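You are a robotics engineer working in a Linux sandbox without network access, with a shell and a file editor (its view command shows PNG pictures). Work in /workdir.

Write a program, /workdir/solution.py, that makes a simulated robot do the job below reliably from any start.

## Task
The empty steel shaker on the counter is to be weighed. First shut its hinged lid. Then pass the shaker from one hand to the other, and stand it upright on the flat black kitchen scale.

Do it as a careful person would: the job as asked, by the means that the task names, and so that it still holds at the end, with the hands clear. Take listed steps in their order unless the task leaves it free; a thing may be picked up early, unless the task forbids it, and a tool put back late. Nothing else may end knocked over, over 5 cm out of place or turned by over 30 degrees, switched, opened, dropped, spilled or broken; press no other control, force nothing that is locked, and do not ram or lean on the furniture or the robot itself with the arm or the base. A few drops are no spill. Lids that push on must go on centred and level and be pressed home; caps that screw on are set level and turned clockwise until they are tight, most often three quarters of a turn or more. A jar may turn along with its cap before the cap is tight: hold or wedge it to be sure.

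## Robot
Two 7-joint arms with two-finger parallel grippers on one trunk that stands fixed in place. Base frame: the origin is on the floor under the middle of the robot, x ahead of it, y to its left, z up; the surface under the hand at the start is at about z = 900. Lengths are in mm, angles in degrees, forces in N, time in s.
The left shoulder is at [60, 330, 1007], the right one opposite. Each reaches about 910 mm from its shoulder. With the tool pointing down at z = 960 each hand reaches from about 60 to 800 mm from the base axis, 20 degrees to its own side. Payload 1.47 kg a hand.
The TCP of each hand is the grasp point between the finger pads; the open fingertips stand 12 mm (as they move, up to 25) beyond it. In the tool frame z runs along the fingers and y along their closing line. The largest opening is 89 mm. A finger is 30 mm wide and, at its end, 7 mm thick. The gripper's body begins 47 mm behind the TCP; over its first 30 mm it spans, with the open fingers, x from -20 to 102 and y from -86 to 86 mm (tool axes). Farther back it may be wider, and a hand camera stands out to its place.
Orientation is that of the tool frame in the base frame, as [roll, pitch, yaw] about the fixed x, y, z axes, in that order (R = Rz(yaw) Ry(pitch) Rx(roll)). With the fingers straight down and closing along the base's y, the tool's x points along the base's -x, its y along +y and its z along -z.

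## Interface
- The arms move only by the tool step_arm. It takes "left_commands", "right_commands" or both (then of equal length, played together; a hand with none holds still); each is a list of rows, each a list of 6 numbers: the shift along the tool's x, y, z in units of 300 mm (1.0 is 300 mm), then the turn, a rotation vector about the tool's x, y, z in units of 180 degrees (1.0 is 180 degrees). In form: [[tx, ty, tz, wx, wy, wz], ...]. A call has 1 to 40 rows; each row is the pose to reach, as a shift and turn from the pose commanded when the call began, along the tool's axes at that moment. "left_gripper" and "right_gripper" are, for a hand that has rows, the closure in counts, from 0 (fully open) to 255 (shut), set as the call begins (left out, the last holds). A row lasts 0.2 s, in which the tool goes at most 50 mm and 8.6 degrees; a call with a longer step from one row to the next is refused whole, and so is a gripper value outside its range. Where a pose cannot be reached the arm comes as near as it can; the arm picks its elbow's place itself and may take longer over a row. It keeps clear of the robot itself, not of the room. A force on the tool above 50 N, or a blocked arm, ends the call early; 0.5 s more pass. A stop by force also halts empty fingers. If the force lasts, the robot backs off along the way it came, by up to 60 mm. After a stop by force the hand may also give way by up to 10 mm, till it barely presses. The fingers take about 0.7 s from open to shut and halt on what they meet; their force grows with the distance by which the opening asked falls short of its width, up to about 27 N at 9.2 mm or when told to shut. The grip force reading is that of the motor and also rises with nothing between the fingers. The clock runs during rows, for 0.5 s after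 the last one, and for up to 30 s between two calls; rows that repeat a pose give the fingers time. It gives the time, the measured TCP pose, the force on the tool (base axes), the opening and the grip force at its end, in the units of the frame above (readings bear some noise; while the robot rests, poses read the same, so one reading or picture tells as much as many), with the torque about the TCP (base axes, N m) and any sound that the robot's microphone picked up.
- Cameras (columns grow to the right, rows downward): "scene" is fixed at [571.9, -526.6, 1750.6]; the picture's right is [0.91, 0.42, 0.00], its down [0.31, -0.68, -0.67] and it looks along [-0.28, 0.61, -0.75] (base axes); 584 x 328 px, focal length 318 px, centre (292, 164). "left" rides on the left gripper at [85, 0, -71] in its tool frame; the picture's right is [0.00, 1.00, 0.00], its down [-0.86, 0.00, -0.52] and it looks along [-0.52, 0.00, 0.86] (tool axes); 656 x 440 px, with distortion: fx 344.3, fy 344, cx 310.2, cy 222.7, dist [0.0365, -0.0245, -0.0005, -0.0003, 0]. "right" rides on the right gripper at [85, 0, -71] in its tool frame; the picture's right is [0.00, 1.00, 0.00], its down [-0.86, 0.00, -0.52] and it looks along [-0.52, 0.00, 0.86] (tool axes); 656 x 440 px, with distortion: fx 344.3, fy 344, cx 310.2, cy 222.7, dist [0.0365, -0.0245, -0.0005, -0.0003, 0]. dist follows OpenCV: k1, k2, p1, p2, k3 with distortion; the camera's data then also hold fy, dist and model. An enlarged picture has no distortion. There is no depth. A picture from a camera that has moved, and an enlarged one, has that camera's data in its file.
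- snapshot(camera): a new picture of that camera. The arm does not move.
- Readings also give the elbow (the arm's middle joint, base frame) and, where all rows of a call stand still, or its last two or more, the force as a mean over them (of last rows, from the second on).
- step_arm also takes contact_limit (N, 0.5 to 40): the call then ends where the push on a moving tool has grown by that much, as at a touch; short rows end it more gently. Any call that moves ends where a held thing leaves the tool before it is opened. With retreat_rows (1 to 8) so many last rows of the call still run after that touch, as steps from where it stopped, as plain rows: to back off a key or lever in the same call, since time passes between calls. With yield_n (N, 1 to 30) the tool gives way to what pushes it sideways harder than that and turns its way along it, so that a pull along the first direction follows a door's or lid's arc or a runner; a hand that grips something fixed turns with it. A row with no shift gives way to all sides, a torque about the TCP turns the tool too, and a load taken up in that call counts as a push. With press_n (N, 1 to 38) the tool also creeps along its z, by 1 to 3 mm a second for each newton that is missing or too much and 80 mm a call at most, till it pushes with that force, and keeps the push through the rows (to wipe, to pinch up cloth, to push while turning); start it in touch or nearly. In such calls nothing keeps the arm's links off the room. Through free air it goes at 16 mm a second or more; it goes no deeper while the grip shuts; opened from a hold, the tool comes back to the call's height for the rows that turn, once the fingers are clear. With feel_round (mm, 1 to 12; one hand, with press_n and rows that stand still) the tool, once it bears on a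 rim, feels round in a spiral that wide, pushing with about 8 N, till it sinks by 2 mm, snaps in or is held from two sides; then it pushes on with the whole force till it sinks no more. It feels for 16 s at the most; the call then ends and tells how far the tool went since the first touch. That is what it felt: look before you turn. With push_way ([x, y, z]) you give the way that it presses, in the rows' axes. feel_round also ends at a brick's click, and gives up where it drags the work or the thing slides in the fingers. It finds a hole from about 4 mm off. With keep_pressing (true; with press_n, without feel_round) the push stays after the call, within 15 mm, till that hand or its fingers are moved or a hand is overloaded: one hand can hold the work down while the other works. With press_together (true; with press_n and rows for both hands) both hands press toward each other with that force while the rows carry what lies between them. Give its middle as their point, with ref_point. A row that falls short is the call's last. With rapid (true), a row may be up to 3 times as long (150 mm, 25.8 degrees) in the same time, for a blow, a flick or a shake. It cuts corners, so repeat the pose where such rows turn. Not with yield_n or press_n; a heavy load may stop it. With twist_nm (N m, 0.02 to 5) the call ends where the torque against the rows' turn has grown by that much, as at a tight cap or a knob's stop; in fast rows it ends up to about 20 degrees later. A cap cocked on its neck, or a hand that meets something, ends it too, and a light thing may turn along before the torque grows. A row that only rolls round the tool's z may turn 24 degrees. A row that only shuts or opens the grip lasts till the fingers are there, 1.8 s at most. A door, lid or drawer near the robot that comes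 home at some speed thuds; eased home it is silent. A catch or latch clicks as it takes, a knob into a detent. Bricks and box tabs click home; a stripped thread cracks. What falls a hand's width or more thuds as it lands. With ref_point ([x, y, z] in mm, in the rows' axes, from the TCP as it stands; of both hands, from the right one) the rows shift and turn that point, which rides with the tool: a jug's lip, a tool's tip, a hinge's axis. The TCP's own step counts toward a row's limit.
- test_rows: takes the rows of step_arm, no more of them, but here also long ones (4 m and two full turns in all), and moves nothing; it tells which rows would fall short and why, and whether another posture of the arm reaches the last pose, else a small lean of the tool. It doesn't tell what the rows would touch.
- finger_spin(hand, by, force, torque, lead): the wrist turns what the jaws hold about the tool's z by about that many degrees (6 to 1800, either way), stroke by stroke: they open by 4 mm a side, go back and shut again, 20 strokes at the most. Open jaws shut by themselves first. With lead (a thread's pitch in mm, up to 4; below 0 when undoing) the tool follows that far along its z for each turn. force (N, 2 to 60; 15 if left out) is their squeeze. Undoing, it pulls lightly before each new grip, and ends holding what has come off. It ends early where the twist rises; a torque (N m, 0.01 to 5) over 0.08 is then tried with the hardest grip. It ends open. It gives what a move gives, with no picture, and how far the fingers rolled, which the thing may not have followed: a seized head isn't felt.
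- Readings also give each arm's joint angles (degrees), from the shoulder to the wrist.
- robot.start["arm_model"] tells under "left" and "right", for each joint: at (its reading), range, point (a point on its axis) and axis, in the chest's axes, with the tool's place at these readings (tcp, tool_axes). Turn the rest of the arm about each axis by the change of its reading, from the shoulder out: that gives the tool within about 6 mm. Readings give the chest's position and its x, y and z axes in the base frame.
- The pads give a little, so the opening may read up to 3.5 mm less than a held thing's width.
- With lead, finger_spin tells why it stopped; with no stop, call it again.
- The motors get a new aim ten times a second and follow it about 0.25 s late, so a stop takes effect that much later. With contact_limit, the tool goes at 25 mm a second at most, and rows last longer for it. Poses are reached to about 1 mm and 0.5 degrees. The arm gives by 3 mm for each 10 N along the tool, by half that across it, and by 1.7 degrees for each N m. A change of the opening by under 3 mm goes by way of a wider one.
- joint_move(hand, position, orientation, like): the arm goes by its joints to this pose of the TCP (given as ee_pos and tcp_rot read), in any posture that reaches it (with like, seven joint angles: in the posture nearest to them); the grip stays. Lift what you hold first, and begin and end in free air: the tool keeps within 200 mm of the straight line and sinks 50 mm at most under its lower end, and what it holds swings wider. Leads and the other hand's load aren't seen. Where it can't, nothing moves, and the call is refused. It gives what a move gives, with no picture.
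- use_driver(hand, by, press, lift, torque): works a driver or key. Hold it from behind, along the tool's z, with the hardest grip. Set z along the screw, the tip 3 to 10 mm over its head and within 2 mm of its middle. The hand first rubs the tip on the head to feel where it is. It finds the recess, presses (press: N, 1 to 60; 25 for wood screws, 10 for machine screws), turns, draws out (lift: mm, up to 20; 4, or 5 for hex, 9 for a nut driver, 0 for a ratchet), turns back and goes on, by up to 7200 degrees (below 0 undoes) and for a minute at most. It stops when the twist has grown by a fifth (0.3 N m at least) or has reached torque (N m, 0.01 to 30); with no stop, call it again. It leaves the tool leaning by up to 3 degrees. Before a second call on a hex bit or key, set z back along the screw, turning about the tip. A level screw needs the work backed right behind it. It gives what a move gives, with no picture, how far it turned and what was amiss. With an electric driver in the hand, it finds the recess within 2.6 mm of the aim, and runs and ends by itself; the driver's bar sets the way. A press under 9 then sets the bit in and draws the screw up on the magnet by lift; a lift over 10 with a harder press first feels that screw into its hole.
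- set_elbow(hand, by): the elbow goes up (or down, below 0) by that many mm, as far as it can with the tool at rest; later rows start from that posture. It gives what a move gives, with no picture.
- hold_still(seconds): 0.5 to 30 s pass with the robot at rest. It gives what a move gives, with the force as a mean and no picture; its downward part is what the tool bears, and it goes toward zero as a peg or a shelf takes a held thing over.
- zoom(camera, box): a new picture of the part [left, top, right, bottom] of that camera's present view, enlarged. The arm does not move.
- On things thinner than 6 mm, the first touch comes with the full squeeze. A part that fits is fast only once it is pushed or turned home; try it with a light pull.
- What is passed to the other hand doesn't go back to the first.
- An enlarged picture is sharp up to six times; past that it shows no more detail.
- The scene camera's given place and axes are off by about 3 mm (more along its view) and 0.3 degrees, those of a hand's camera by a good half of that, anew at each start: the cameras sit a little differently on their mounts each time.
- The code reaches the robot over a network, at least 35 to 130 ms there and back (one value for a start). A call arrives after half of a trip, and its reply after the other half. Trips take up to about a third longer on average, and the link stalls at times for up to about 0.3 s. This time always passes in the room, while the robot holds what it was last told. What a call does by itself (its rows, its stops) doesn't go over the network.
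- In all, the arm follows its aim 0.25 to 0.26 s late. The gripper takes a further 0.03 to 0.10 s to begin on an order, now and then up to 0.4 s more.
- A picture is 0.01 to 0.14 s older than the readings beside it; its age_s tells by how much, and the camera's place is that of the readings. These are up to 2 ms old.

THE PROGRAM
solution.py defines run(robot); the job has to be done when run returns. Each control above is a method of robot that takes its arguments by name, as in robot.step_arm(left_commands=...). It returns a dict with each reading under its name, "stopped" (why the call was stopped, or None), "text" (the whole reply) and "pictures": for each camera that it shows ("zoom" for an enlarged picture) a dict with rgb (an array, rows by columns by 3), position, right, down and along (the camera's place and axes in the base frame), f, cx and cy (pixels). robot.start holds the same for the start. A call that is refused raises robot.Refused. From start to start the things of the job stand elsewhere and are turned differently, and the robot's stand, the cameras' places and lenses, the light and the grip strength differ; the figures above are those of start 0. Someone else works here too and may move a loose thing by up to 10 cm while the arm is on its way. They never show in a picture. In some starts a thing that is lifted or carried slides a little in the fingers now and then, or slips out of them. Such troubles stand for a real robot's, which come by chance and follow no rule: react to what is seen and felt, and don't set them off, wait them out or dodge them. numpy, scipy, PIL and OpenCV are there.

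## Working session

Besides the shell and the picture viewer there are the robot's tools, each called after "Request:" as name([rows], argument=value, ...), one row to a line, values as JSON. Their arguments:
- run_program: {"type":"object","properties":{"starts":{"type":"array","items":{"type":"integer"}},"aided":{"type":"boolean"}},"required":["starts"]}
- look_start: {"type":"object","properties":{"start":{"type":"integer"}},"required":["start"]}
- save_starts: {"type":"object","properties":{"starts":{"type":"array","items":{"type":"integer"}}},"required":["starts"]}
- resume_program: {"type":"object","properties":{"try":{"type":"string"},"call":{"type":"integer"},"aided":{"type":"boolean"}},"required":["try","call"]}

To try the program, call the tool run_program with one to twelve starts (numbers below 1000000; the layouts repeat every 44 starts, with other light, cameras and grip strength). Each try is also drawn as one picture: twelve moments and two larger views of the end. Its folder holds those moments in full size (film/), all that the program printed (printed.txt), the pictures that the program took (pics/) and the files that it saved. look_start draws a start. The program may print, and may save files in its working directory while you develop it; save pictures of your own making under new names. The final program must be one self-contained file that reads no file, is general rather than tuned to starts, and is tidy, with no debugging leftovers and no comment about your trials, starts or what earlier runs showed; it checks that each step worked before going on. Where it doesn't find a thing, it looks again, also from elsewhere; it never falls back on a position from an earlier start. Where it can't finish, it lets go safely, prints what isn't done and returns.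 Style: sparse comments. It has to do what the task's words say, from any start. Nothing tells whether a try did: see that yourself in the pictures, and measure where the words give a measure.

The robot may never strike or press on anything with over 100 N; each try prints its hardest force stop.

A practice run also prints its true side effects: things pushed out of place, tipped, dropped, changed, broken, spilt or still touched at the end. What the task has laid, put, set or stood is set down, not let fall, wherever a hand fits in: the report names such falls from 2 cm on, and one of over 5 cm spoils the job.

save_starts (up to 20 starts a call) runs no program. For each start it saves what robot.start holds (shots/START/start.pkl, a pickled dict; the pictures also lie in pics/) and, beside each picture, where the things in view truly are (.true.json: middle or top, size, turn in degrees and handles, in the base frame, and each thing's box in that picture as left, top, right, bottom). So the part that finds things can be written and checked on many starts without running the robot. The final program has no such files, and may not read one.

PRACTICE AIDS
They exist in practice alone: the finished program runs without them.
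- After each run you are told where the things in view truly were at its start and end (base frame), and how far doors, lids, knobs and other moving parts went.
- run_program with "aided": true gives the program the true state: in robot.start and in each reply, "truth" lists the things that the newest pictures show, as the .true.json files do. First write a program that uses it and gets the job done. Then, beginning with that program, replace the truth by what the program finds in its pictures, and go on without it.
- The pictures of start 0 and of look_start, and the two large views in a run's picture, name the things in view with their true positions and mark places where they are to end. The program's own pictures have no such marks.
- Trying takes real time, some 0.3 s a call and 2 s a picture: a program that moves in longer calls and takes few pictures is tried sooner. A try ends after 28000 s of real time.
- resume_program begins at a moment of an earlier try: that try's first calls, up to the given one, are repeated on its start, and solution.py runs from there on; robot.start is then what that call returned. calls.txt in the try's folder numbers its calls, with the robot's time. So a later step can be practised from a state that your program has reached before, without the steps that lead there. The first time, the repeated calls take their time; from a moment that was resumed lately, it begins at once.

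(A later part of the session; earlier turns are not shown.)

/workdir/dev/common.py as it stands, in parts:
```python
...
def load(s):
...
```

View /workdir/dev/v.jpg

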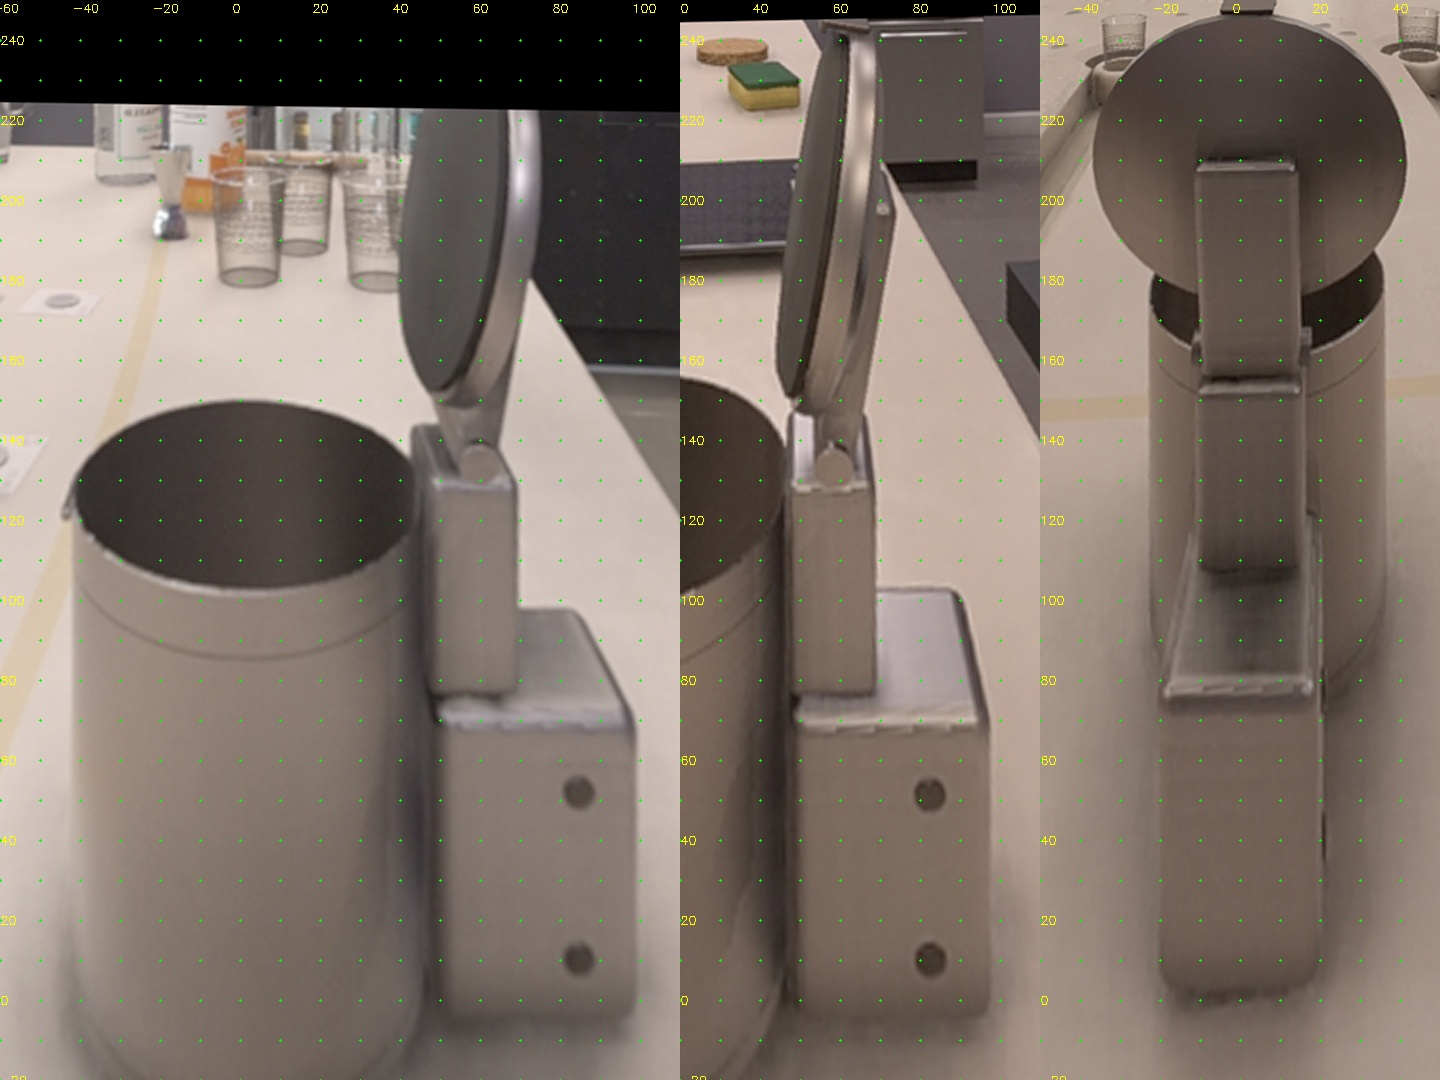

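```bash
cd /workdir; cat > dev/aided1.py <<'EOF'
import numpy as np, pickle
from scipy.spatial.transform import Rotation as Rot
TABLE = 900.
UP = np.array([0, 0, 1.])
SH = {'left': np.array([60, 330.]), 'right': np.array([60, -330.])}
def wrap(a): return (a + 180) % 360 - 180
def rz(a): return Rot.from_euler('z', a, degrees=True).as_matrix()
def tool_axes(az, tilt):
    return Rot.from_euler('ZYX', [az, tilt, 180], degrees=True).as_matrix()
LOG = []
class Rig:
    def __init__(s, robot):
        s.robot = robot; s.last = robot.start
    def pose(s, h):
        return np.array(s.last[h + '_ee_pos']), Rot.from_euler('xyz', s.last[h + '_tcp_rot'], degrees=True).as_matrix()
    def bearing(s, h, p):
        d = p[:2] - SH[h]; return np.degrees(np.arctan2(d[1], d[0]))
    def angles(s, h):
        p, R = s.pose(h)
        az, tilt, _ = Rot.from_matrix(R).as_euler('ZYX', degrees=True)
        sign = np.sign(s.robot.start['arm_model'][h]['axis'][6][2])
        g = s.bearing(h, p - 200 * R[:, 2]) + sign * s.last[h + '_joint angles'][6]
        return g + wrap(az - g), tilt
    def move(s, h, way, step=40., turn=8., grip=None, **kw):
        p, R = s.pose(h)
        pts = np.array([[*p, *s.angles(h)]] + [[*q, a, t] for q, a, t in way])
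        d = np.diff(pts, axis=0)
        L = np.r_[0, np.cumsum(np.maximum(np.linalg.norm(d[:, :3], axis=1) / step, np.linalg.norm(d[:, 3:], axis=1) / turn) + 1e-6)]
        n = int(np.ceil(L[-1])) + 2
        v = np.minimum(1, np.minimum(np.arange(1, n + 1), np.arange(n, 0, -1)) / 3.)
        t = np.cumsum(v) / v.sum() * L[-1]
        path = np.stack([np.interp(t, L, pts[:, k]) for k in range(5)], 1)
        for part in np.array_split(path, int(np.ceil(n / 40))):
            rows = [[*(R.T @ (q[:3] - p) / 300), *(Rot.from_matrix(R.T @ tool_axes(*q[3:])).as_rotvec() / np.pi)] for q in part]
            a = {h + '_commands': np.array(rows).tolist()}
            if grip is not None: a[h + '_gripper'] = grip
            s.last = s.robot.step_arm(**a, **kw)
            if s.last['stopped']: break
            p, R = part[-1, :3], tool_axes(*part[-1, 3:])
        s.show(h, np.round(s.pose(h)[0] - pts[-1, :3], 1))
    def grip(s, h, g, n=1):
        s.last = s.robot.step_arm(**{h + '_commands': [[0] * 6] * n, h + '_gripper': g}); s.show(h, 'grip')
    def show(s, h, x=''):
        r = s.last
        extra = [l for l in r['text'].split('\n') if not l.startswith(('left', 'right', 'chest', 'time_s'))]
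        print(r['time_s'], h[0], x, r[h + '_ee_pos'], np.round(s.angles(h), 1), 'F', r[h + '_contact_force'], r[h + '_wrist_torque'], 'w', r[h + '_grip_width'], r[h + '_grip_force'], np.round(r[h + '_joint angles']).astype(int), r['stopped'] or '', extra or '')
    def look(s, tag, *cams):
        T = {}; P = {}
        for c in cams:
            r = s.robot.snapshot(camera=c); P[c] = r['pictures'][c]
            T.update({t['name']: t for t in r['truth']})
        LOG.append((tag, P, T, {k: v for k, v in r.items() if k not in ('pictures', 'truth')}))
        sh = T.get('steel shaker', {})
        print('   look', tag, sh.get('centre'), sh.get('yaw'), sh.get('tilt'), sh.get('foot_top_z'), T.get('shaker lid', {}).get('now'))
        return T
def frame(T):
    sh = T['steel shaker']; R = rz(sh['yaw'])
    o = np.array(sh['centre']) - R @ [26, 0, 65]
    return (lambda u, w: o + R @ [u, 0, w]), sh['yaw']
def run(robot):
    try: job(robot)
    finally: pickle.dump(LOG, open('log.pkl', 'wb'))
def job(robot):
    g = Rig(robot)
    T = {t['name']: t for t in robot.start['truth']}
    pan = np.array(T['kitchen scale pan']['top'])
    at, yaw = frame(T)
    g.move('right', [([400, -300, 1250], g.angles('right')[0], 0), ([400, -300, 1250], -90, 0)])
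    b = g.bearing('left', at(60, 0))
    az = b + 10 + wrap(yaw + 180 - b - 10)
    p = g.pose('left')[0]
    g.move('left', [(at(60, 380), az, 0)], grip=0)
    g.look('high', 'left', 'right')
    g.move('left', [(at(115, 300), az, 0)])
    g.look('pre', 'left')
    g.move('left', [(at(115, 240), az, 0)], grip=255)
    g.look('behind', 'left')
    def arc(phi, r=85):
        f = np.radians(phi)
        return at(59 - r * np.cos(f) + 6 * np.sin(f) + 12, 135 + r * np.sin(f) + 6 * np.cos(f) + 25), az, 0
    for a in ((90, 80), (70, 60), (50, 40), (30, 20), (10,)):
        g.move('left', [arc(x) for x in a], step=12)
        g.look('arc%d' % a[-1], 'left')
    g.move('left', [(at(-14, 155), az, 0)], step=3, contact_limit=3)
    g.look('touch', 'left')
    g.move('left', [(at(-14, 150), az, 0)], step=2, contact_limit=15)
    g.look('press', 'left')
    g.move('left', [(at(-14, 200), az, 0), (at(62, 260), az, 0)], grip=0)
    g.look('closed', 'left', 'scene')
    g.move('left', [(at(62, 185), az, 0)], grip=60)
    at, yaw = frame(g.look('pregrip', 'left'))
    az += wrap(yaw + 180 - az)
    g.move('left', [(at(62, 185), az, 0), (at(62, 112), az, 0)], step=15)
    g.grip('left', 255)
    g.look('gripped', 'left')
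    g.move('left', [(at(62, 152), az, 0)], step=10)
    g.last = robot.hold_still(seconds=1); g.show('left')
    g.look('lifted', 'left', 'scene')
    H = np.array([pan[0] - 20, max(pan[1] + 210, 60), 940])
    g.move('left', [(H + [0, -62, 112], 90, 0)], step=20, turn=6)
    at, yaw = frame(g.look('carried', 'left', 'scene', 'right'))
    tilt = 42; z = tool_axes(yaw, tilt)[:, 2]
    g.move('right', [(at(82, 48) - 150 * z, yaw, tilt)])
    g.look('r150', 'right')
    g.move('right', [(at(82, 48) - 70 * z, yaw, tilt)])
    at, yaw = frame(g.look('r70', 'right', 'scene'))
    g.move('right', [(at(82, 48), yaw, tilt)], step=15)
    g.grip('right', 255); g.show('left')
    g.look('both', 'right', 'scene', 'left')
    g.grip('left', 60); g.show('right')
    g.move('left', [(g.pose('left')[0] + [0, 0, 160], 90, 0)], step=25); g.show('right')
    at, yaw = frame(g.look('passed', 'right', 'scene', 'left'))
    p = g.pose('right')[0]; q = p + pan - at(15, 0)
    g.move('right', [(q + [0, 0, 22], yaw, tilt)], step=20)
    g.look('over', 'right', 'scene', 'left')
    g.move('right', [(q - [0, 0, 6], yaw, tilt)], step=3, contact_limit=3)
    g.look('down', 'right', 'scene')
    g.grip('right', 0)
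    g.move('right', [(q - 80 * z, yaw, tilt), (q - 120 * z + [0, 0, 150], yaw, 10)], step=25)
    g.look('end', 'right', 'scene', 'left')
EOF
cp dev/aided1.py solution.py
```

```text
(no output)
```

Request:
run_program(starts=[6], aided=true)

```text
start 6: the program ran to its end; ended at 75 s after 66 calls; force stops 1, the hardest at 50 N; side effects: none; picture: runs/005_start6/film.png
truly, at the start (base frame, mm): shaker lid middle [449.0, 235.0, 1088.0], turned to 100.0 degrees (shut 0.0, open 100.0); steel shaker middle [483.0, 231.0, 965.0], turned 174.0 degrees; kitchen scale pan top [508.0, -223.0, 918.0], turned -90.0 degrees; kitchen scale tare button middle [404.0, -278.0, 919.0], slid to -0.0 (shut 0.0, open 2.0); kitchen scale middle [490.0, -223.0, 909.0], turned -90.0 degrees
truly, at the end (base frame, mm): shaker lid middle [506.0, -213.0, 1045.0], turned to -0.0 degrees (shut 0.0, open 100.0); steel shaker middle [507.0, -232.0, 983.0], turned -89.0 degrees; kitchen scale pan top [509.0, -252.0, 918.0], turned -89.0 degrees; kitchen scale tare button middle [406.0, -309.0, 919.0], slid to -0.0 (shut 0.0, open 2.0); kitchen scale middle [491.0, -252.0, 909.0], turned -89.0 degrees; sponge middle [420.0, -560.0, 916.0]; lane four send button middle [661.0, -12.0, 902.0], slid to -0.0 (shut 0.0, open 2.0); lane five send button middle [679.0, -244.0, 902.0], slid to -0.0 (shut 0.0, open 2.0); lane three send button middle [657.0, 220.0, 902.0], slid to -0.0 (shut 0.0, open 2.0)
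truly, parts that move: shaker lid turns from 0 (shut) to 100 (open) degrees: 100 at the start, -0 to 100 on the way, -0 at the end; kitchen scale tare button slides from 0 (shut) to 2 (open) mm: -0 at the start, -0 to -0 on the way, -0 at the end; lane five send button slides from 0 (shut) to 2 (open) mm: -0 at the start, -0 to -0 on the way, -0 at the end; lane three send button slides from 0 (shut) to 2 (open) mm: -0 at the start, -0 to -0 on the way, -0 at the end; lane two send button slides from 0 (shut) to 2 (open) mm: -0 at the start, -0 to -0 on the way, -0 at the end; lane four send button slides from 0 (shut) to 2 (open) mm: -0 at the start, -0 to -0 on the way, -0 at the end
1.0] [-0.03, -0.01, 0.02] w 88.7 0.0 [  7   5  17 124  54  47  76]  ['stops so far: 1, the hardest at 50 N']
56.9 r grip [489.2, -19.9, 946.6] [-89.2  41.5] F [2.5, 0.2, 0.8] [0.11, 0.0, 0.0] w 42.2 27.8 [  7   4  17 124  54  47  77]  ['stops so far: 1, the hardest at 50 N']
56.9 l  [488.8, -1.4, 1055.0] [90.3  0.1] F [-3.1, 3.8, 3.2] [0.07, -0.15, 0.0] w 29.8 28.0 [ 30  12   9  87  -2  80 130]  ['stops so far: 1, the hardest at 50 N']
   look both [489.0, 37.0, 965.0] -89.0 0 [900.0, 1030.0] -0.0
59.3 l grip [488.7, -1.4, 1054.9] [90.4  0.1] F [-0.4, 0.6, 0.7] [-0.02, -0.01, -0.04] w 67.8 0.0 [ 30  12   9  87  -2  80 130]  ['stops so far: 1, the hardest at 50 N']
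59.3 r  [489.0, -19.9, 946.6] [-89.3  41.6] F [0.9, -1.4, 3.9] [-0.32, 0.25, -0.07] w 42.2 27.9 [  7   4  17 124  54  47  77]  ['stops so far: 1, the hardest at 50 N']
62.1 l [-1.  -1.9 -3.4] [487.7, -3.3, 1211.5] [89.6  0. ] F [1.0, -0.6, 0.4] [0.01, 0.02, -0.02] w 67.8 0.0 [ 37  38   3  20  -2 123 128]  ['stops so far: 1, the hardest at 50 N']
62.1 r  [488.7, -19.7, 946.5] [-89.2  41.6] F [-1.0, 1.8, -0.7] [0.36, -0.15, 0.12] w 42.2 28.4 [  7   4  17 124  54  47  77]  ['stops so far: 1, the hardest at 50 N']
   look passed [488.0, 37.0, 965.0] -89.0 0 [900.0, 1030.0] -0.0
66.3 r [ 1.5 -0.  -1.1] [510.4, -290.7, 985.4] [-89.1  41.8] F [0.7, 0.5, -10.5] [-0.42, 0.02, 0.0] w 42.2 27.8 [-12   2  -2 118  41  78  59]  ['stops so far: 1, the hardest at 50 N']
   look over [509.0, -234.0, 1004.0] -89.0 0 [939.0, 1070.0] -0.0
69.3 r [-1.3  1.9  6.1] [507.6, -288.8, 964.6] [-89.   42.2] F [0.4, 0.5, -7.1] [-0.41, 0.04, -0.02] w 42.2 27.6 [-12   3  -2 120  42  75  57] stopped in row 10 (right hand): the force on the tool changed by as much as was asked; the commanded pose now lies on the row's line, as far along as the tool got ['stops so far: 1, the hardest at 50 N', "stopped in row 10 (right hand): the force on the tool changed by as much as was asked; the commanded pose now lies on the row's line, as far along as the tool got"]
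   look down [507.0, -232.0, 983.0] -89.0 0 [918.0, 1048.0] -0.0
71.0 r grip [508.5, -288.7, 964.8] [-88.7  42.3] F [0.1, 0.5, 0.4] [0.03, -0.02, 0.02] w 88.6 0.0 [-12   3  -2 120  43  75  57]  ['stops so far: 1, the hardest at 50 N']
74.2 r [ 0.  -1.1 -2.8] [508.9, -372.1, 1200.9] [-89.   10.2] F [-0.4, -0.5, 0.1] [0.01, 0.01, 0.03] w 88.6 0.1 [-10   2  -1  75  10 104  80]  ['stops so far: 1, the hardest at 50 N']
   look end [507.0, -232.0, 983.0] -89.0 0 [918.0, 1048.0] -0.0
```

```bash
cd /workdir/runs/005_start6; head -48 printed.txt | sed "s/\['stops so far[^]]*\]//" | cut -c1-330
```

```text
9.8 r [1.1 0.3 0.8] [401.1, -299.7, 1250.8] [-90.1   0.1] F [-0.2, -0.6, 0.1] [0.01, 0.0, 0.01] w 88.7 0.0 [ -8 -16   9  84   3 111  92]  
15.2 l [-0.2  1.1 -0.1] [449.0, 235.7, 1279.9] [-6.   0.3] F [-0.1, -0.3, 0.4] [0.01, 0.0, 0.02] w 88.9 0.1 [ 22   1  -8  61   0 118   8]  
   look high [483.0, 231.0, 965.0] 174.0 0 [900.0, 1030.0] 100.0
17.8 l [ 0.4 -2.5  0.8] [394.9, 237.8, 1200.8] [-6.1 -0.1] F [-0.9, -0.3, -0.8] [-0.02, -0.01, 0.04] w 88.9 0.0 [ 22 -20  -5  98  -2 102  11]  
   look pre [483.0, 231.0, 965.0] 174.0 0 [900.0, 1030.0] 100.0
19.3 l [0.7 1.2 0.3] [395.2, 241.5, 1140.3] [-6.1 -0.1] F [0.4, 0.4, 0.1] [0.03, -0.02, -0.01] w 0.1 19.3 [ 24 -24  -7 111  -3  92  12]  
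   look behind [483.0, 231.0, 965.0] 174.0 0 [900.0, 1030.0] 100.0
22.2 l [-1.5  0.  -0.8] [445.5, 234.8, 1144.0] [-6.1 -0.1] F [-0.3, -0.2, 0.0] [-0.02, 0.01, 0.03] w 0.1 20.1 [ 24 -14  -8 102  -2  92  10]  
   look arc80 [483.0, 231.0, 965.0] 174.0 0 [900.0, 1030.0] 84.3
24.0 l [ 1.1  1.6 -0. ] [476.4, 233.4, 1136.6] [-5.6  0.1] F [-0.6, 0.3, -0.6] [-0.01, -0.01, -0.01] w 0.1 19.4 [23 -8 -9 98 -1 90  8]  
   look arc60 [483.0, 231.0, 965.0] 174.0 0 [900.0, 1030.0] 6.9
25.7 l [-0.2  0.5 -0.2] [499.0, 229.8, 1119.0] [-6.  -0.1] F [0.5, 0.3, 0.1] [0.0, 0.0, 0.01] w 0.1 19.6 [23 -5 -9 97 -1 87  8]  
   look arc40 [483.0, 231.0, 965.0] 174.0 0 [900.0, 1030.0] 6.9
27.4 l [-0.  -1.1  0.8] [515.6, 226.5, 1095.5] [-6.1 -0.1] F [0.7, -0.1, 0.4] [-0.02, -0.02, -0.01] w 0.1 20.0 [22 -2 -9 98  0 84  7]  
   look arc20 [483.0, 231.0, 965.0] 174.0 0 [900.0, 1030.0] 6.9
29.0 l [ 0.6  0.5 -1.6] [521.1, 227.6, 1079.1] [-6.1 -0.1] F [-0.4, -0.2, -0.9] [-0.04, 0.0, -0.02] w 0.1 19.4 [ 22  -1 -10 100   0  81   7]  
   look arc10 [483.0, 231.0, 965.0] 174.0 0 [900.0, 1030.0] 6.9
31.0 l [-0.8  0.2 17.8] [522.0, 227.0, 1072.8] [-6.  -0.1] F [0.1, -0.3, 0.9] [-0.01, -0.02, 0.03] w 0.1 21.5 [ 22  -1  -9 101   0  80   7] stopped in row 7 (left hand): the force on the tool changed by as much as was asked; the commanded pose now lies on the row's line, as far along as the tool got ["stopped in row 7 (left hand
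   look touch [483.0, 231.0, 965.0] 174.0 0 [900.0, 1030.0] 6.8
33.5 l [-0.7  0.8 15.2] [522.1, 227.6, 1065.2] [-6.   0.4] F [-0.2, 0.7, 0.1] [0.0, 0.01, 0.03] w 0.1 21.8 [ 22  -1  -9 102   0  80   6] stopped in row 9 (left hand): the force on the tool passed its limit at 50 N (the readings are from after the stop); the commanded pose is now the measured one ['heard: click', 'stops so far: 1
   look press [483.0, 231.0, 965.0] 174.0 0 [900.0, 1030.0] -0.0
35.4 l [ 0.2  0.2 -0.6] [447.4, 235.0, 1159.4] [-6.1 -0.4] F [-0.7, 0.5, 0.5] [-0.04, 0.02, 0.01] w 88.9 0.0 [ 22 -13  -7  99  -2  94   9]  
   look closed [483.0, 231.0, 965.0] 174.0 0 [900.0, 1030.0] -0.0
37.0 l [ 1.  -0.1  0.7] [448.2, 234.7, 1085.7] [-6.   0.2] F [-0.7, 0.9, 0.0] [0.02, 0.02, -0.02] w 67.5 0.1 [ 22 -15  -7 113  -2  82  10]  
   look pregrip [483.0, 231.0, 965.0] 174.0 0 [900.0, 1030.0] -0.0
39.1 l [-1.5  0.2 -0.9] [445.7, 235.0, 1011.1] [-6.  -0.2] F [-0.6, 0.4, 0.1] [-0.02, 0.02, 0.01] w 67.5 0.1 [ 21 -16  -7 126  -2  70   9]  
40.4 l grip [445.7, 235.0, 1011.1] [-6.  -0.2] F [0.5, 0.8, 0.4] [0.04, -0.09, -0.12] w 31.7 27.3 [ 21 -16  -7 126  -2  70  10]  
   look gripped [483.0, 231.0, 965.0] 174.0 0 [900.0, 1030.0] -0.0
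42.5 l [ 0.4 -0.8 -0.4] [447.6, 234.0, 1051.6] [-6.   0.3] F [0.1, 0.3, -10.4] [0.04, 0.22, 0.0] w 31.7 27.8 [ 21 -16  -6 119  -2  77   9]  
44.0 l  [447.7, 234.0, 1051.6] [-6.   0.3] F [-0.3, 0.8, -9.4] [0.05, 0.23, -0.02] w 31.7 28.2 [ 21 -16  -6 119  -2  77   9]  
   look lifted [484.0, 230.0, 1005.0] 174.0 1 [939.0, 1071.0] -0.0
48.7 l [1.3 1.3 2.7] [489.3, -0.7, 1054.7] [90.1 -0.1] F [-0.8, 4.3, 2.2] [0.06, -0.1, 0.04] w 29.8 27.5 [ 30  12   9  88  -2  80 129]  
   look carried [489.0, 37.0, 965.0] -90.0 0 [900.0, 1030.0] -0.0
51.5 r [0.2 1.  0.8] [489.2, -118.4, 1060.3] [-89.9  41.9] F [-0.8, -0.3, 0.3] [-0.01, 0.0, -0.01] w 88.7 0.1 [ -1  -8   9 119  46  70  81]  
   look r150 [489.0, 37.0, 965.0] -90.0 0 [900.0, 1030.0] -0.0
53.0 r [ 1.6 -2.1 -0. ] [490.6, -67.9, 1000.0] [-90.1  42.3] F [0.9, 0.6, 0.5] [0.0, 0.01, 0.0] w 88.7 0.0 [  3  -3  13 124  51  57  78]  
   look r70 [489.0, 37.0, 965.0] -89.0 0 [900.0, 1030.0] -0.0
55.2 r [-1.5 -0.7 -1.6] [488.5, -19.7, 946.4] [-88.9  41.6] F [-0.9, -0.6, -1.0] [-0.03, -0.01, 0.02] w 88.7 0.0 [  7   5  17 124  54  47  76]  
56.9 r grip [489.2, -19.9, 946.6] [-89.2  41.5] F [2.5, 0.2, 0.8] [0.11, 0.0, 0.0] w 42.2 27.8 [  7   4  17 124  54  47  77]  
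56.9 l  [488.8, -1.4, 1055.0] [90.3  0.1] F [-3.1, 3.8, 3.2] [0.07, -0.15, 0.0] w 29.8 28.0 [ 30  12   9  87  -2  80 130]  
   look both [489.0, 37.0, 965.0] -89.0 0 [900.0, 1030.0] -0.0
59.3 l grip [488.7, -1.4, 1054.9] [90.4  0.1] F [-0.4, 0.6, 0.7] [-0.02, -0.01, -0.04] w 67.8 0.0 [ 30  12   9  87  -2  80 130]  
59.3 r  [489.0, -19.9, 946.6] [-89.3  41.6] F [0.9, -1.4, 3.9] [-0.32, 0.25, -0.07] w 42.2 27.9 [  7   4  17 124  54  47  77]  
62.1 l [-1.  -1.9 -3.4] [487.7, -3.3, 1211.5] [89.6  0. ] F [1.0, -0.6, 0.4] [0.01, 0.02, -0.02] w 67.8 0.0 [ 37  38   3  20  -2 123 128]  
62.1 r  [488.7, -19.7, 946.5] [-89.2  41.6] F [-1.0, 1.8, -0.7] [0.36, -0.15, 0.12] w 42.2 28.4 [  7   4  17 124  54  47  77]  
   look passed [488.0, 37.0, 965.0] -89.0 0 [900.0, 1030.0] -0.0
66.3 r [ 1.5 -0.  -1.1] [510.4, -290.7, 985.4] [-89.1  41.8] F [0.7, 0.5, -10.5] [-0.42, 0.02, 0.0] w 42.2 27.8 [-12   2  -2 118  41  78  59]  
   look over [509.0, -234.0, 1004.0] -89.0 0 [939.0, 1070.0] -0.0
```

View /workdir/runs/005_start6/film.png

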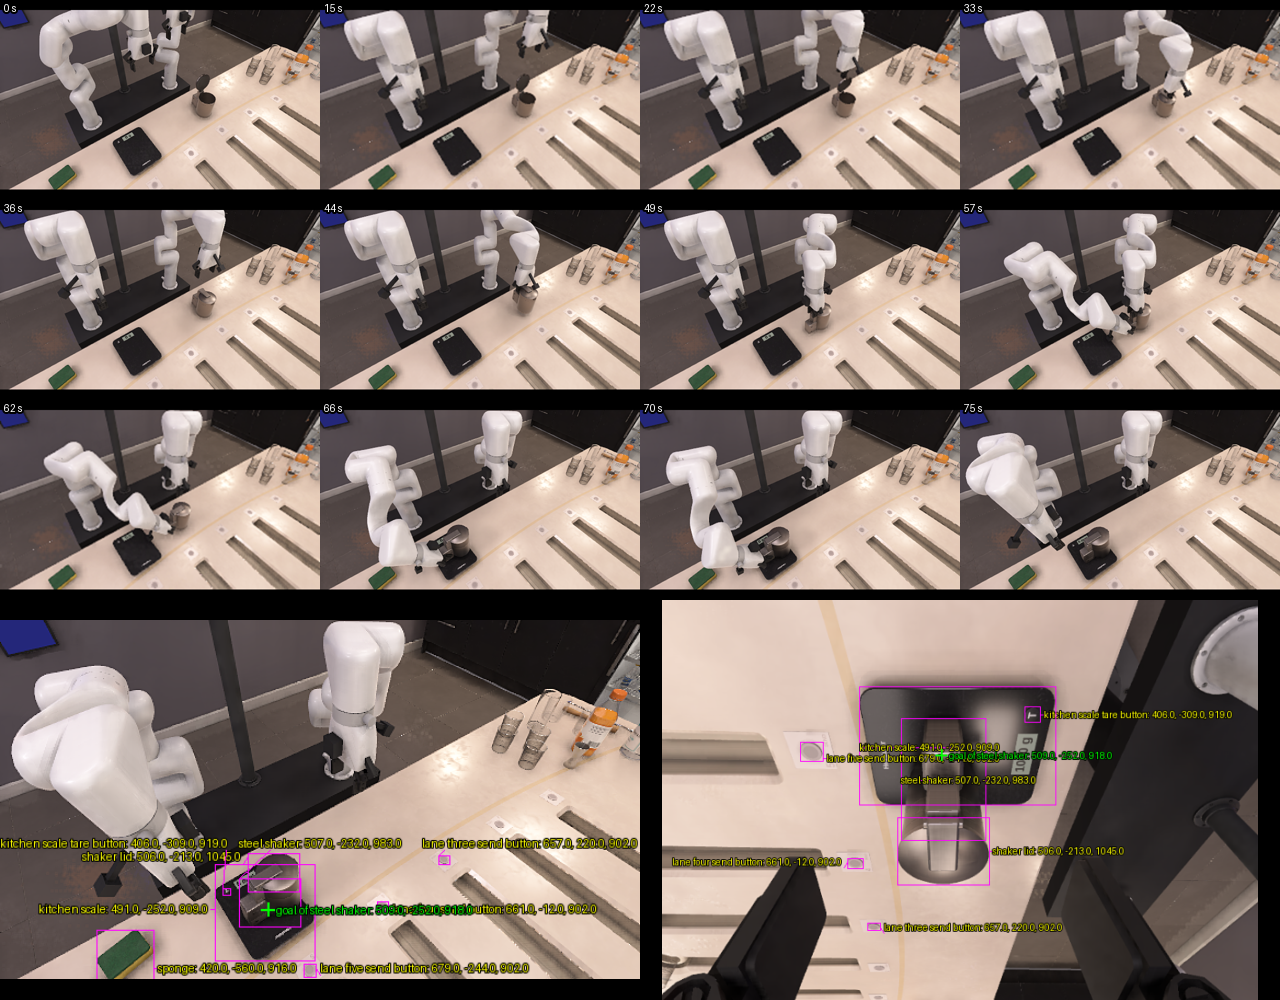

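```bash
cd /workdir/dev; cat > mont.py <<'EOF'
import sys,pickle,cv2,numpy as np
L=pickle.load(open(sys.argv[1],'rb'))
ims=[]
for a in sys.argv[2:]:
    tag,c=a.split(':')
    for t,P,T,r in L:
        if t==tag:
            im=cv2.resize([v for k,v in P.items() if k[0]==c][0]['rgb'],(492,330),interpolation=cv2.INTER_AREA).copy()
            cv2.putText(im,a,(5,20),0,0.7,(255,255,0),2); ims.append(im)
while len(ims)%3: ims.append(ims[0]*0)
cv2.imwrite('/workdir/dev/v.jpg',np.vstack([np.hstack(ims[i:i+3]) for i in range(0,len(ims),3)])[...,::-1])
EOF
cp ../runs/005_start6/log.pkl log005.pkl; python3 mont.py log005.pkl high:l pre:l behind:l arc20:l closed:l pregrip:l gripped:l lifted:l carried:l r150:r r70:r over:r
```

```text
(no output)
```

View /workdir/dev/v.jpg

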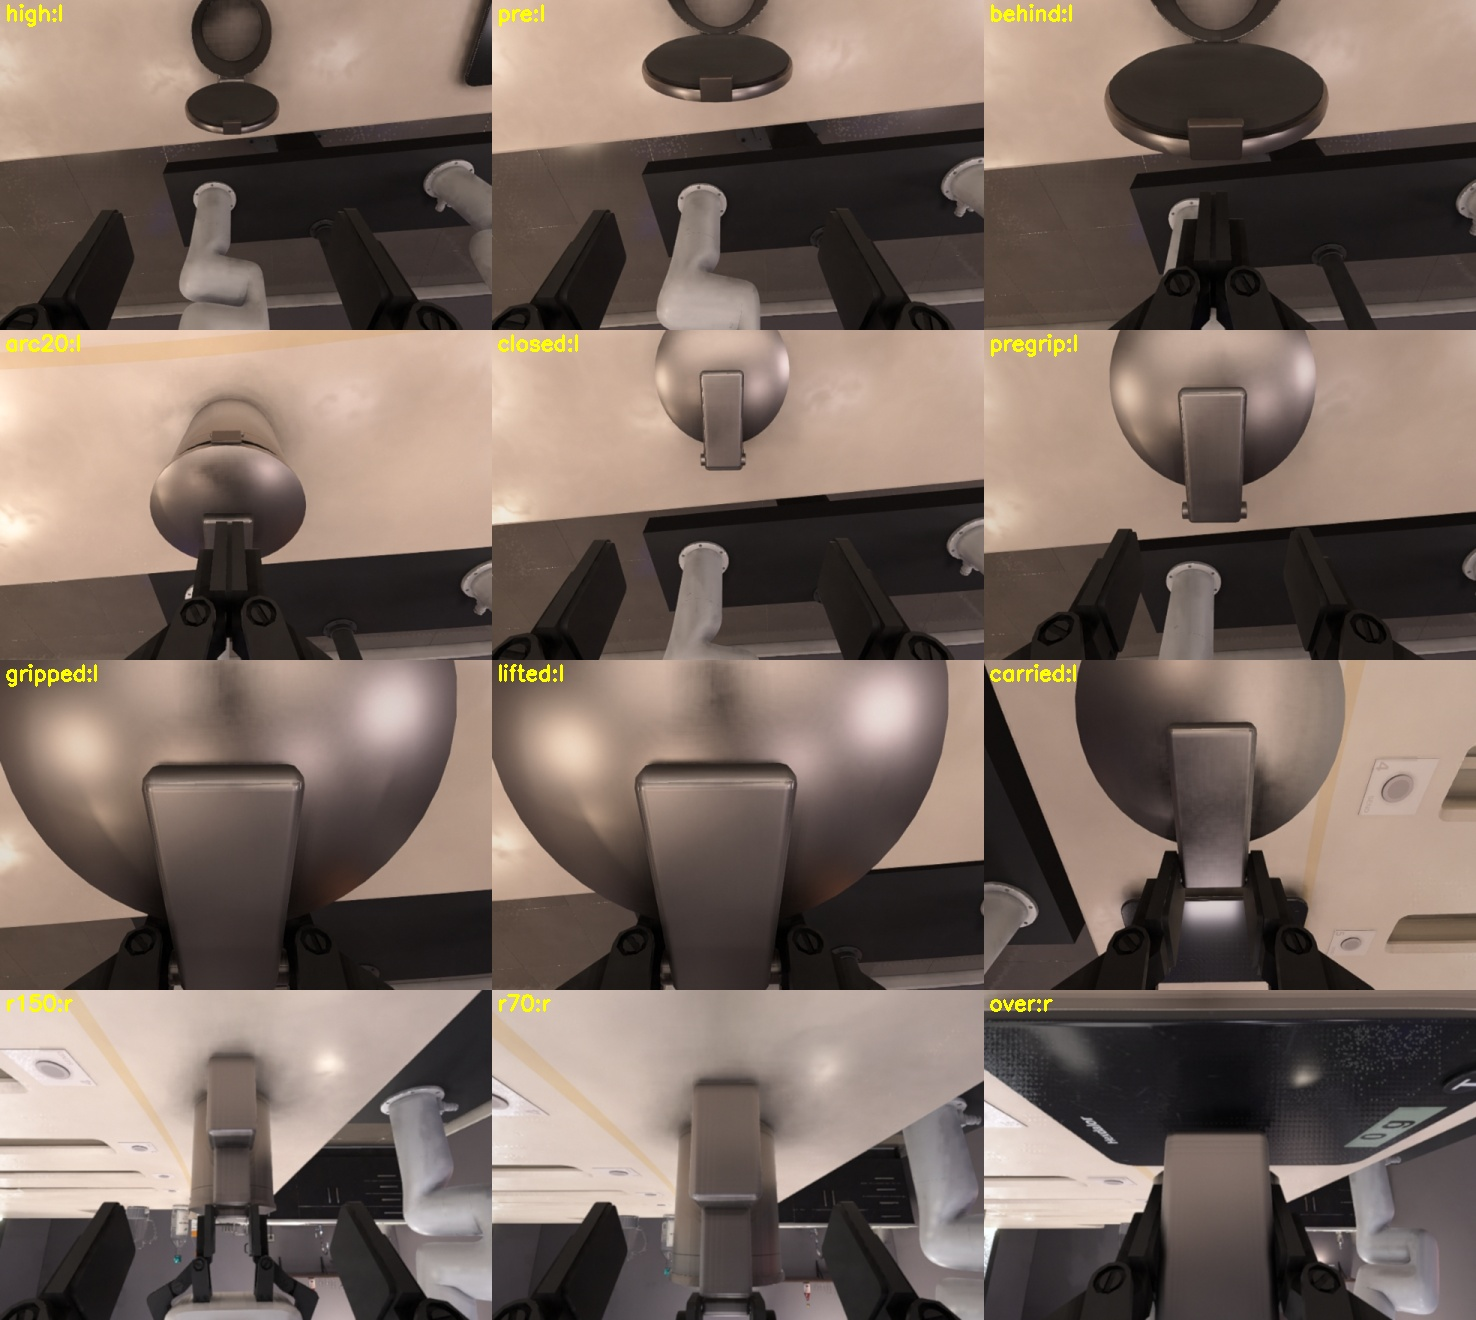

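```bash
cd /workdir; python3 - <<'EOF'
s=open('dev/aided1.py').read()
a=s.index("    g.move('left', [(at(60, 380), az, 0)], grip=0)")
b=s.index("    g.move('left', [(at(62, 185), az, 0)], grip=60)")
s=s[:a]+'''    g.move('left', [(at(-30, 320), az, 0)], grip=0)
    at, yaw = frame(g.look('high', 'left', 'right', 'scene'))
    az += wrap(yaw + 180 - az)
    g.move('left', [(at(20, 300), az, 0)])
    g.look('pre', 'left')
    g.move('left', [(at(115, 300), az, 0), (at(115, 240), az, 0)], grip=255)
    g.look('behind', 'left')
    def arc(phi, r=85):
        f = np.radians(phi)
        return at(59 - r * np.cos(f) + 6 * np.sin(f) + 12, 135 + r * np.sin(f) + 6 * np.cos(f) + 25), az, 0
    g.move('left', [arc(x) for x in (90, 80, 70, 60, 50, 40)] + [(at(-20, 230), az, 0)], step=12)
    g.look('ajar', 'left')
    g.move('left', [(at(-20, 177), az, 0)], step=12)
    mode = int(abs(yaw)) % 3
    print('mode', mode)
    if mode == 0:
        for k in range(18):
            g.last = robot.step_arm(left_commands=[[0, 0, 1 / 300, 0, 0, 0]] * 3); g.show('left')
            if g.last['left_contact_force'][2] > 22 or g.last['stopped']: break
    else:
        for f in ((4, 6, 8, 10, 12, 15) if mode == 1 else (12,)):
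            g.last = robot.step_arm(left_commands=[[0] * 6] * 10, press_n=f); g.show('left', f)
    g.look('press', 'left')
    g.move('left', [(at(-20, 200), az, 0), (at(-20, 250), az, 0)])
    g.grip('left', 0)
    g.look('closed0', 'left', 'scene')
    g.move('left', [(at(20, 220), az, 0)])
    g.look('closed', 'left')
'''+s[b:]
s=s.replace("    tilt = 42;","    if g.last['left_contact_force'][2] > -6: return\n    tilt = 42;")
s=s.replace("not l.startswith(('left', 'right', 'chest', 'time_s'))","not l.startswith(('left', 'right', 'chest', 'time_s', 'stop'))")
s=s.replace("""    p = g.pose('right')[0]; q""","""    if g.last['right_contact_force'][2] > -6: return
    p = g.pose('right')[0]; q""")
s=s.replace("    finally: pickle","    finally: print('\\n' * 2100); pickle")
open('dev/aided2.py','w').write(s); open('solution.py','w').write(s)
EOF
```

```text
(no output)
```

Request:
run_program(starts=[0,4,11,21], aided=true)

```text
start 0: the program ran to its end; ended at 70 s after 53 calls; force stops 0; side effects: shaker is still touched; picture: runs/006_start0/film.png
truly, at the start (base frame, mm): shaker lid middle [380.0, 209.0, 1088.0], turned to 100.0 degrees (shut 0.0, open 100.0); steel shaker middle [405.0, 233.0, 965.0], turned -136.0 degrees; kitchen scale pan top [460.0, -150.0, 918.0], turned -90.0 degrees; kitchen scale tare button middle [356.0, -205.0, 919.0], slid to -0.0 (shut 0.0, open 2.0); kitchen scale middle [442.0, -150.0, 909.0], turned -90.0 degrees
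truly, at the end (base frame, mm): shaker lid middle [440.0, 57.0, 1056.0], turned to -0.0 degrees (shut 0.0, open 100.0); steel shaker middle [440.0, 33.0, 996.0], turned -90.0 degrees; kitchen scale pan top [460.0, -150.0, 918.0], turned -90.0 degrees; kitchen scale middle [442.0, -150.0, 909.0], turned -90.0 degrees; kitchen scale tare button middle [356.0, -205.0, 919.0], slid to -0.0 (shut 0.0, open 2.0); lane four send button middle [661.0, -61.0, 902.0], slid to -0.0 (shut 0.0, open 2.0); lane three send button middle [657.0, 170.0, 902.0], slid to -0.0 (shut 0.0, open 2.0); lane five send button middle [679.0, -294.0, 902.0], slid to -0.0 (shut 0.0, open 2.0)
truly, parts that move: shaker lid turns from 0 (shut) to 100 (open) degrees: 100 at the start, -0 to 100 on the way, -0 at the end; kitchen scale tare button slides from 0 (shut) to 2 (open) mm: -0 at the start, -0 to -0 on the way, -0 at the end; lane five send button slides from 0 (shut) to 2 (open) mm: -0 at the start, -0 to -0 on the way, -0 at the end; lane three send button slides from 0 (shut) to 2 (open) mm: -0 at the start, -0 to -0 on the way, -0 at the end; lane two send button slides from 0 (shut) to 2 (open) mm: -0 at the start, -0 to -0 on the way, -0 at the end; lane four send button slides from 0 (shut) to 2 (open) mm: -0 at the start, -0 to -0 on the way, -0 at the end
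3.9] [-0.43, 0.04, 0.0] w 41.8 26.7 [ 45  -7 -17 132  50  46  83]  
69.8 l [-1.9 -1.3 -0.1] [439.9, -2.5, 1211.1] [90.   0.2] F [1.6, 0.2, -0.4] [0.0, 0.04, 0.0] w 67.4 0.0 [ 31  16  14  56  -4 108 134]  
69.8 r  [440.5, -20.9, 980.0] [-89.7  41.3] F [-0.4, 0.1, -4.7] [-0.4, -0.01, -0.01] w 41.8 27.1 [ 45  -7 -17 132  50  46  83]  
   look passed [440.0, 33.0, 996.0] -90.0 4 [926.0, 1066.0] -0.0

start 4: the program ran to its end; ended at 80 s after 67 calls; force stops 0; side effects: shaker is still touched; picture: runs/006_start4/film.png
truly, at the start (base frame, mm): shaker lid middle [482.0, 159.0, 1088.0], turned to 100.0 degrees (shut 0.0, open 100.0); steel shaker middle [449.0, 164.0, 965.0], turned -9.0 degrees; kitchen scale pan top [508.0, -143.0, 918.0], turned -90.0 degrees; kitchen scale middle [490.0, -143.0, 909.0], turned -90.0 degrees; kitchen scale tare button middle [404.0, -198.0, 919.0], slid to -0.0 (shut 0.0, open 2.0); lane four send button middle [661.0, -12.0, 902.0], slid to -0.0 (shut 0.0, open 2.0)
truly, at the end (base frame, mm): shaker lid middle [489.0, 62.0, 1070.0], turned to 6.9 degrees (shut 0.0, open 100.0); steel shaker middle [490.0, 41.0, 1002.0], turned -90.0 degrees; kitchen scale pan top [508.0, -143.0, 918.0], turned -90.0 degrees; kitchen scale middle [490.0, -143.0, 909.0], turned -90.0 degrees; lane four send button middle [661.0, -12.0, 902.0], slid to -0.0 (shut 0.0, open 2.0); kitchen scale tare button middle [404.0, -198.0, 919.0], slid to -0.0 (shut 0.0, open 2.0); lane three send button middle [657.0, 220.0, 902.0], slid to -0.0 (shut 0.0, open 2.0); lane five send button middle [679.0, -244.0, 902.0], slid to -0.0 (shut 0.0, open 2.0)
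truly, parts that move: shaker lid turns from 0 (shut) to 100 (open) degrees: 100 at the start, 6.9 to 100 on the way, 6.9 at the end; kitchen scale tare button slides from 0 (shut) to 2 (open) mm: -0 at the start, -0 to -0 on the way, -0 at the end; lane four send button slides from 0 (shut) to 2 (open) mm: -0 at the start, -0 to -0 on the way, -0 at the end; lane five send button slides from 0 (shut) to 2 (open) mm: -0 at the start, -0 to -0 on the way, -0 at the end; lane three send button slides from 0 (shut) to 2 (open) mm: -0 at the start, -0 to -0 on the way, -0 at the end; lane two send button slides from 0 (shut) to 2 (open) mm: -0 at the start, -0 to -0 on the way, -0 at the end
.1] [-0.46, -0.01, 0.03] w 42.0 27.9 [-10   1  34 122  50  50  83]  
79.3 l [0.6 0.2 0.7] [488.6, 5.1, 1213.6] [90.4 -0.1] F [0.5, -0.3, -0.1] [0.01, 0.02, 0.03] w 67.3 0.0 [ 51  39 -57  24  40 125 117]  
79.3 r  [489.5, -16.8, 986.6] [-90.   41.1] F [0.2, 0.0, -4.6] [-0.46, -0.02, -0.01] w 42.0 27.4 [-10   1  34 122  50  50  83]  
   look passed [490.0, 41.0, 1002.0] -90.0 1 [936.0, 1068.0] 6.9

start 11: the program ran to its end; ended at 64 s after 50 calls; force stops 0; side effects: shaker is still touched; picture: runs/006_start11/film.png
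truly, at the start (base frame, mm): shaker lid middle [535.0, 484.0, 1088.0], turned to 100.0 degrees (shut 0.0, open 100.0); steel shaker middle [516.0, 512.0, 965.0], turned -56.0 degrees; kitchen scale pan top [458.0, 18.0, 918.0], turned -90.0 degrees; kitchen scale tare button middle [354.0, -37.0, 919.0], slid to -0.0 (shut 0.0, open 2.0); kitchen scale middle [440.0, 18.0, 909.0], turned -90.0 degrees
truly, at the end (base frame, mm): shaker lid middle [439.0, 249.0, 1041.0], turned to 6.9 degrees (shut 0.0, open 100.0); steel shaker middle [439.0, 202.0, 987.0], turned -90.0 degrees; kitchen scale middle [440.0, 18.0, 909.0], turned -90.0 degrees; lane three send button middle [607.0, 170.0, 902.0], slid to -0.0 (shut 0.0, open 2.0); kitchen scale tare button middle [354.0, -37.0, 919.0], slid to -0.0 (shut 0.0, open 2.0); lane four send button middle [611.0, -61.0, 902.0], slid to -0.0 (shut 0.0, open 2.0); lane two send button middle [621.0, 402.0, 902.0], slid to -0.0 (shut 0.0, open 2.0)
truly, parts that move: shaker lid turns from 0 (shut) to 100 (open) degrees: 100 at the start, 5.6 to 100 on the way, 6.9 at the end; kitchen scale tare button slides from 0 (shut) to 2 (open) mm: -0 at the start, -0 to -0 on the way, -0 at the end; lane five send button slides from 0 (shut) to 2 (open) mm: -0 at the start, -0 to -0 on the way, -0 at the end; lane two send button slides from 0 (shut) to 2 (open) mm: -0 at the start, -0 to -0 on the way, -0 at the end; lane one send button slides from 0 (shut) to 2 (open) mm: -0 at the start, -0 to -0 on the way, -0 at the end; lane three send button slides from 0 (shut) to 2 (open) mm: -0 at the start, -0 to -0 on the way, -0 at the end; lane four send button slides from 0 (shut) to 2 (open) mm: -0 at the start, -0 to -0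 on the way, -0 at the end
 0.8] [0.24, 0.01, 0.0] w 42.2 19.6 [ 20  12  28 115  48  31  98]  
63.6 l [0.2 0.6 0.3] [438.9, 166.6, 1211.3] [90.2 -0.2] F [-0.6, 0.4, 0.2] [-0.01, 0.05, -0.02] w 67.5 0.1 [ 19  -6   4  83   0 103 113]  
63.6 r  [439.1, 146.1, 969.7] [-90.2  42.1] F [0.0, -1.6, 0.1] [0.26, 0.04, 0.03] w 42.2 19.8 [ 20  12  28 115  48  31  98]  
   look passed [439.0, 202.0, 987.0] -90.0 25 [898.0, 1077.0] 6.9

start 21: the program ran to its end; ended at 45 s after 34 calls; force stops 1, the hardest at 55 N; side effects: shaker is still touched; shaker lid is still touched; picture: runs/006_start21/film.png
truly, at the start (base frame, mm): shaker lid middle [623.0, 108.0, 1088.0], turned to 100.0 degrees (shut 0.0, open 100.0); steel shaker middle [590.0, 116.0, 965.0], turned -14.0 degrees; kitchen scale pan top [558.0, -261.0, 918.0], turned -90.0 degrees; kitchen scale tare button middle [454.0, -316.0, 919.0], slid to -0.0 (shut 0.0, open 2.0); kitchen scale middle [540.0, -261.0, 909.0], turned -90.0 degrees
truly, at the end (base frame, mm): shaker lid middle [540.0, -36.0, 1091.0], turned to 100.0 degrees (shut 0.0, open 100.0); steel shaker middle [539.0, 33.0, 984.0], turned -88.0 degrees; kitchen scale pan top [558.0, -261.0, 918.0], turned -90.0 degrees; lane four send button middle [711.0, -61.0, 902.0], slid to -0.0 (shut 0.0, open 2.0); kitchen scale middle [540.0, -261.0, 909.0], turned -90.0 degrees; kitchen scale tare button middle [454.0, -316.0, 919.0], slid to -0.0 (shut 0.0, open 2.0); lane five send button middle [729.0, -294.0, 902.0], slid to -0.0 (shut 0.0, open 2.0)
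truly, parts that move: shaker lid turns from 0 (shut) to 100 (open) degrees: 100 at the start, 100 to 100 on the way, 100 at the end; kitchen scale tare button slides from 0 (shut) to 2 (open) mm: -0 at the start, -0 to -0 on the way, -0 at the end; lane three send button slides from 0 (shut) to 2 (open) mm: -0 at the start, -0 to -0 on the way, -0 at the end; lane four send button slides from 0 (shut) to 2 (open) mm: -0 at the start, -0 to -0 on the way, -0 at the end; lane two send button slides from 0 (shut) to 2 (open) mm: -0 at the start, -0 to -0 on the way, -0 at the end; lane five send button slides from 0 (shut) to 2 (open) mm: -0 at the start, -0 to -0 on the way, -0 at the end
 [640.7, 104.0, 1062.5] [167.9   1.6] F [3.7, -0.9, 0.5] [-0.04, -0.91, -0.1] w 31.0 26.7 [ 56  59 -93  54  65 108 165]  
   look lifted [612.0, 110.0, 982.0] -12.0 16 [900.0, 1065.0] 100.0
44.9 l [ 2.2  4.5 11.3] [540.2, 2.5, 1063.3] [90.7  0. ] F [5.6, 3.9, 12.8] [-0.07, -0.56, 0.07] w 30.8 27.0 [ 80  54 -93  68  56 105  97]  
   look carried [539.0, 33.0, 984.0] -88.0 18 [900.0, 1068.0] 100.0
```

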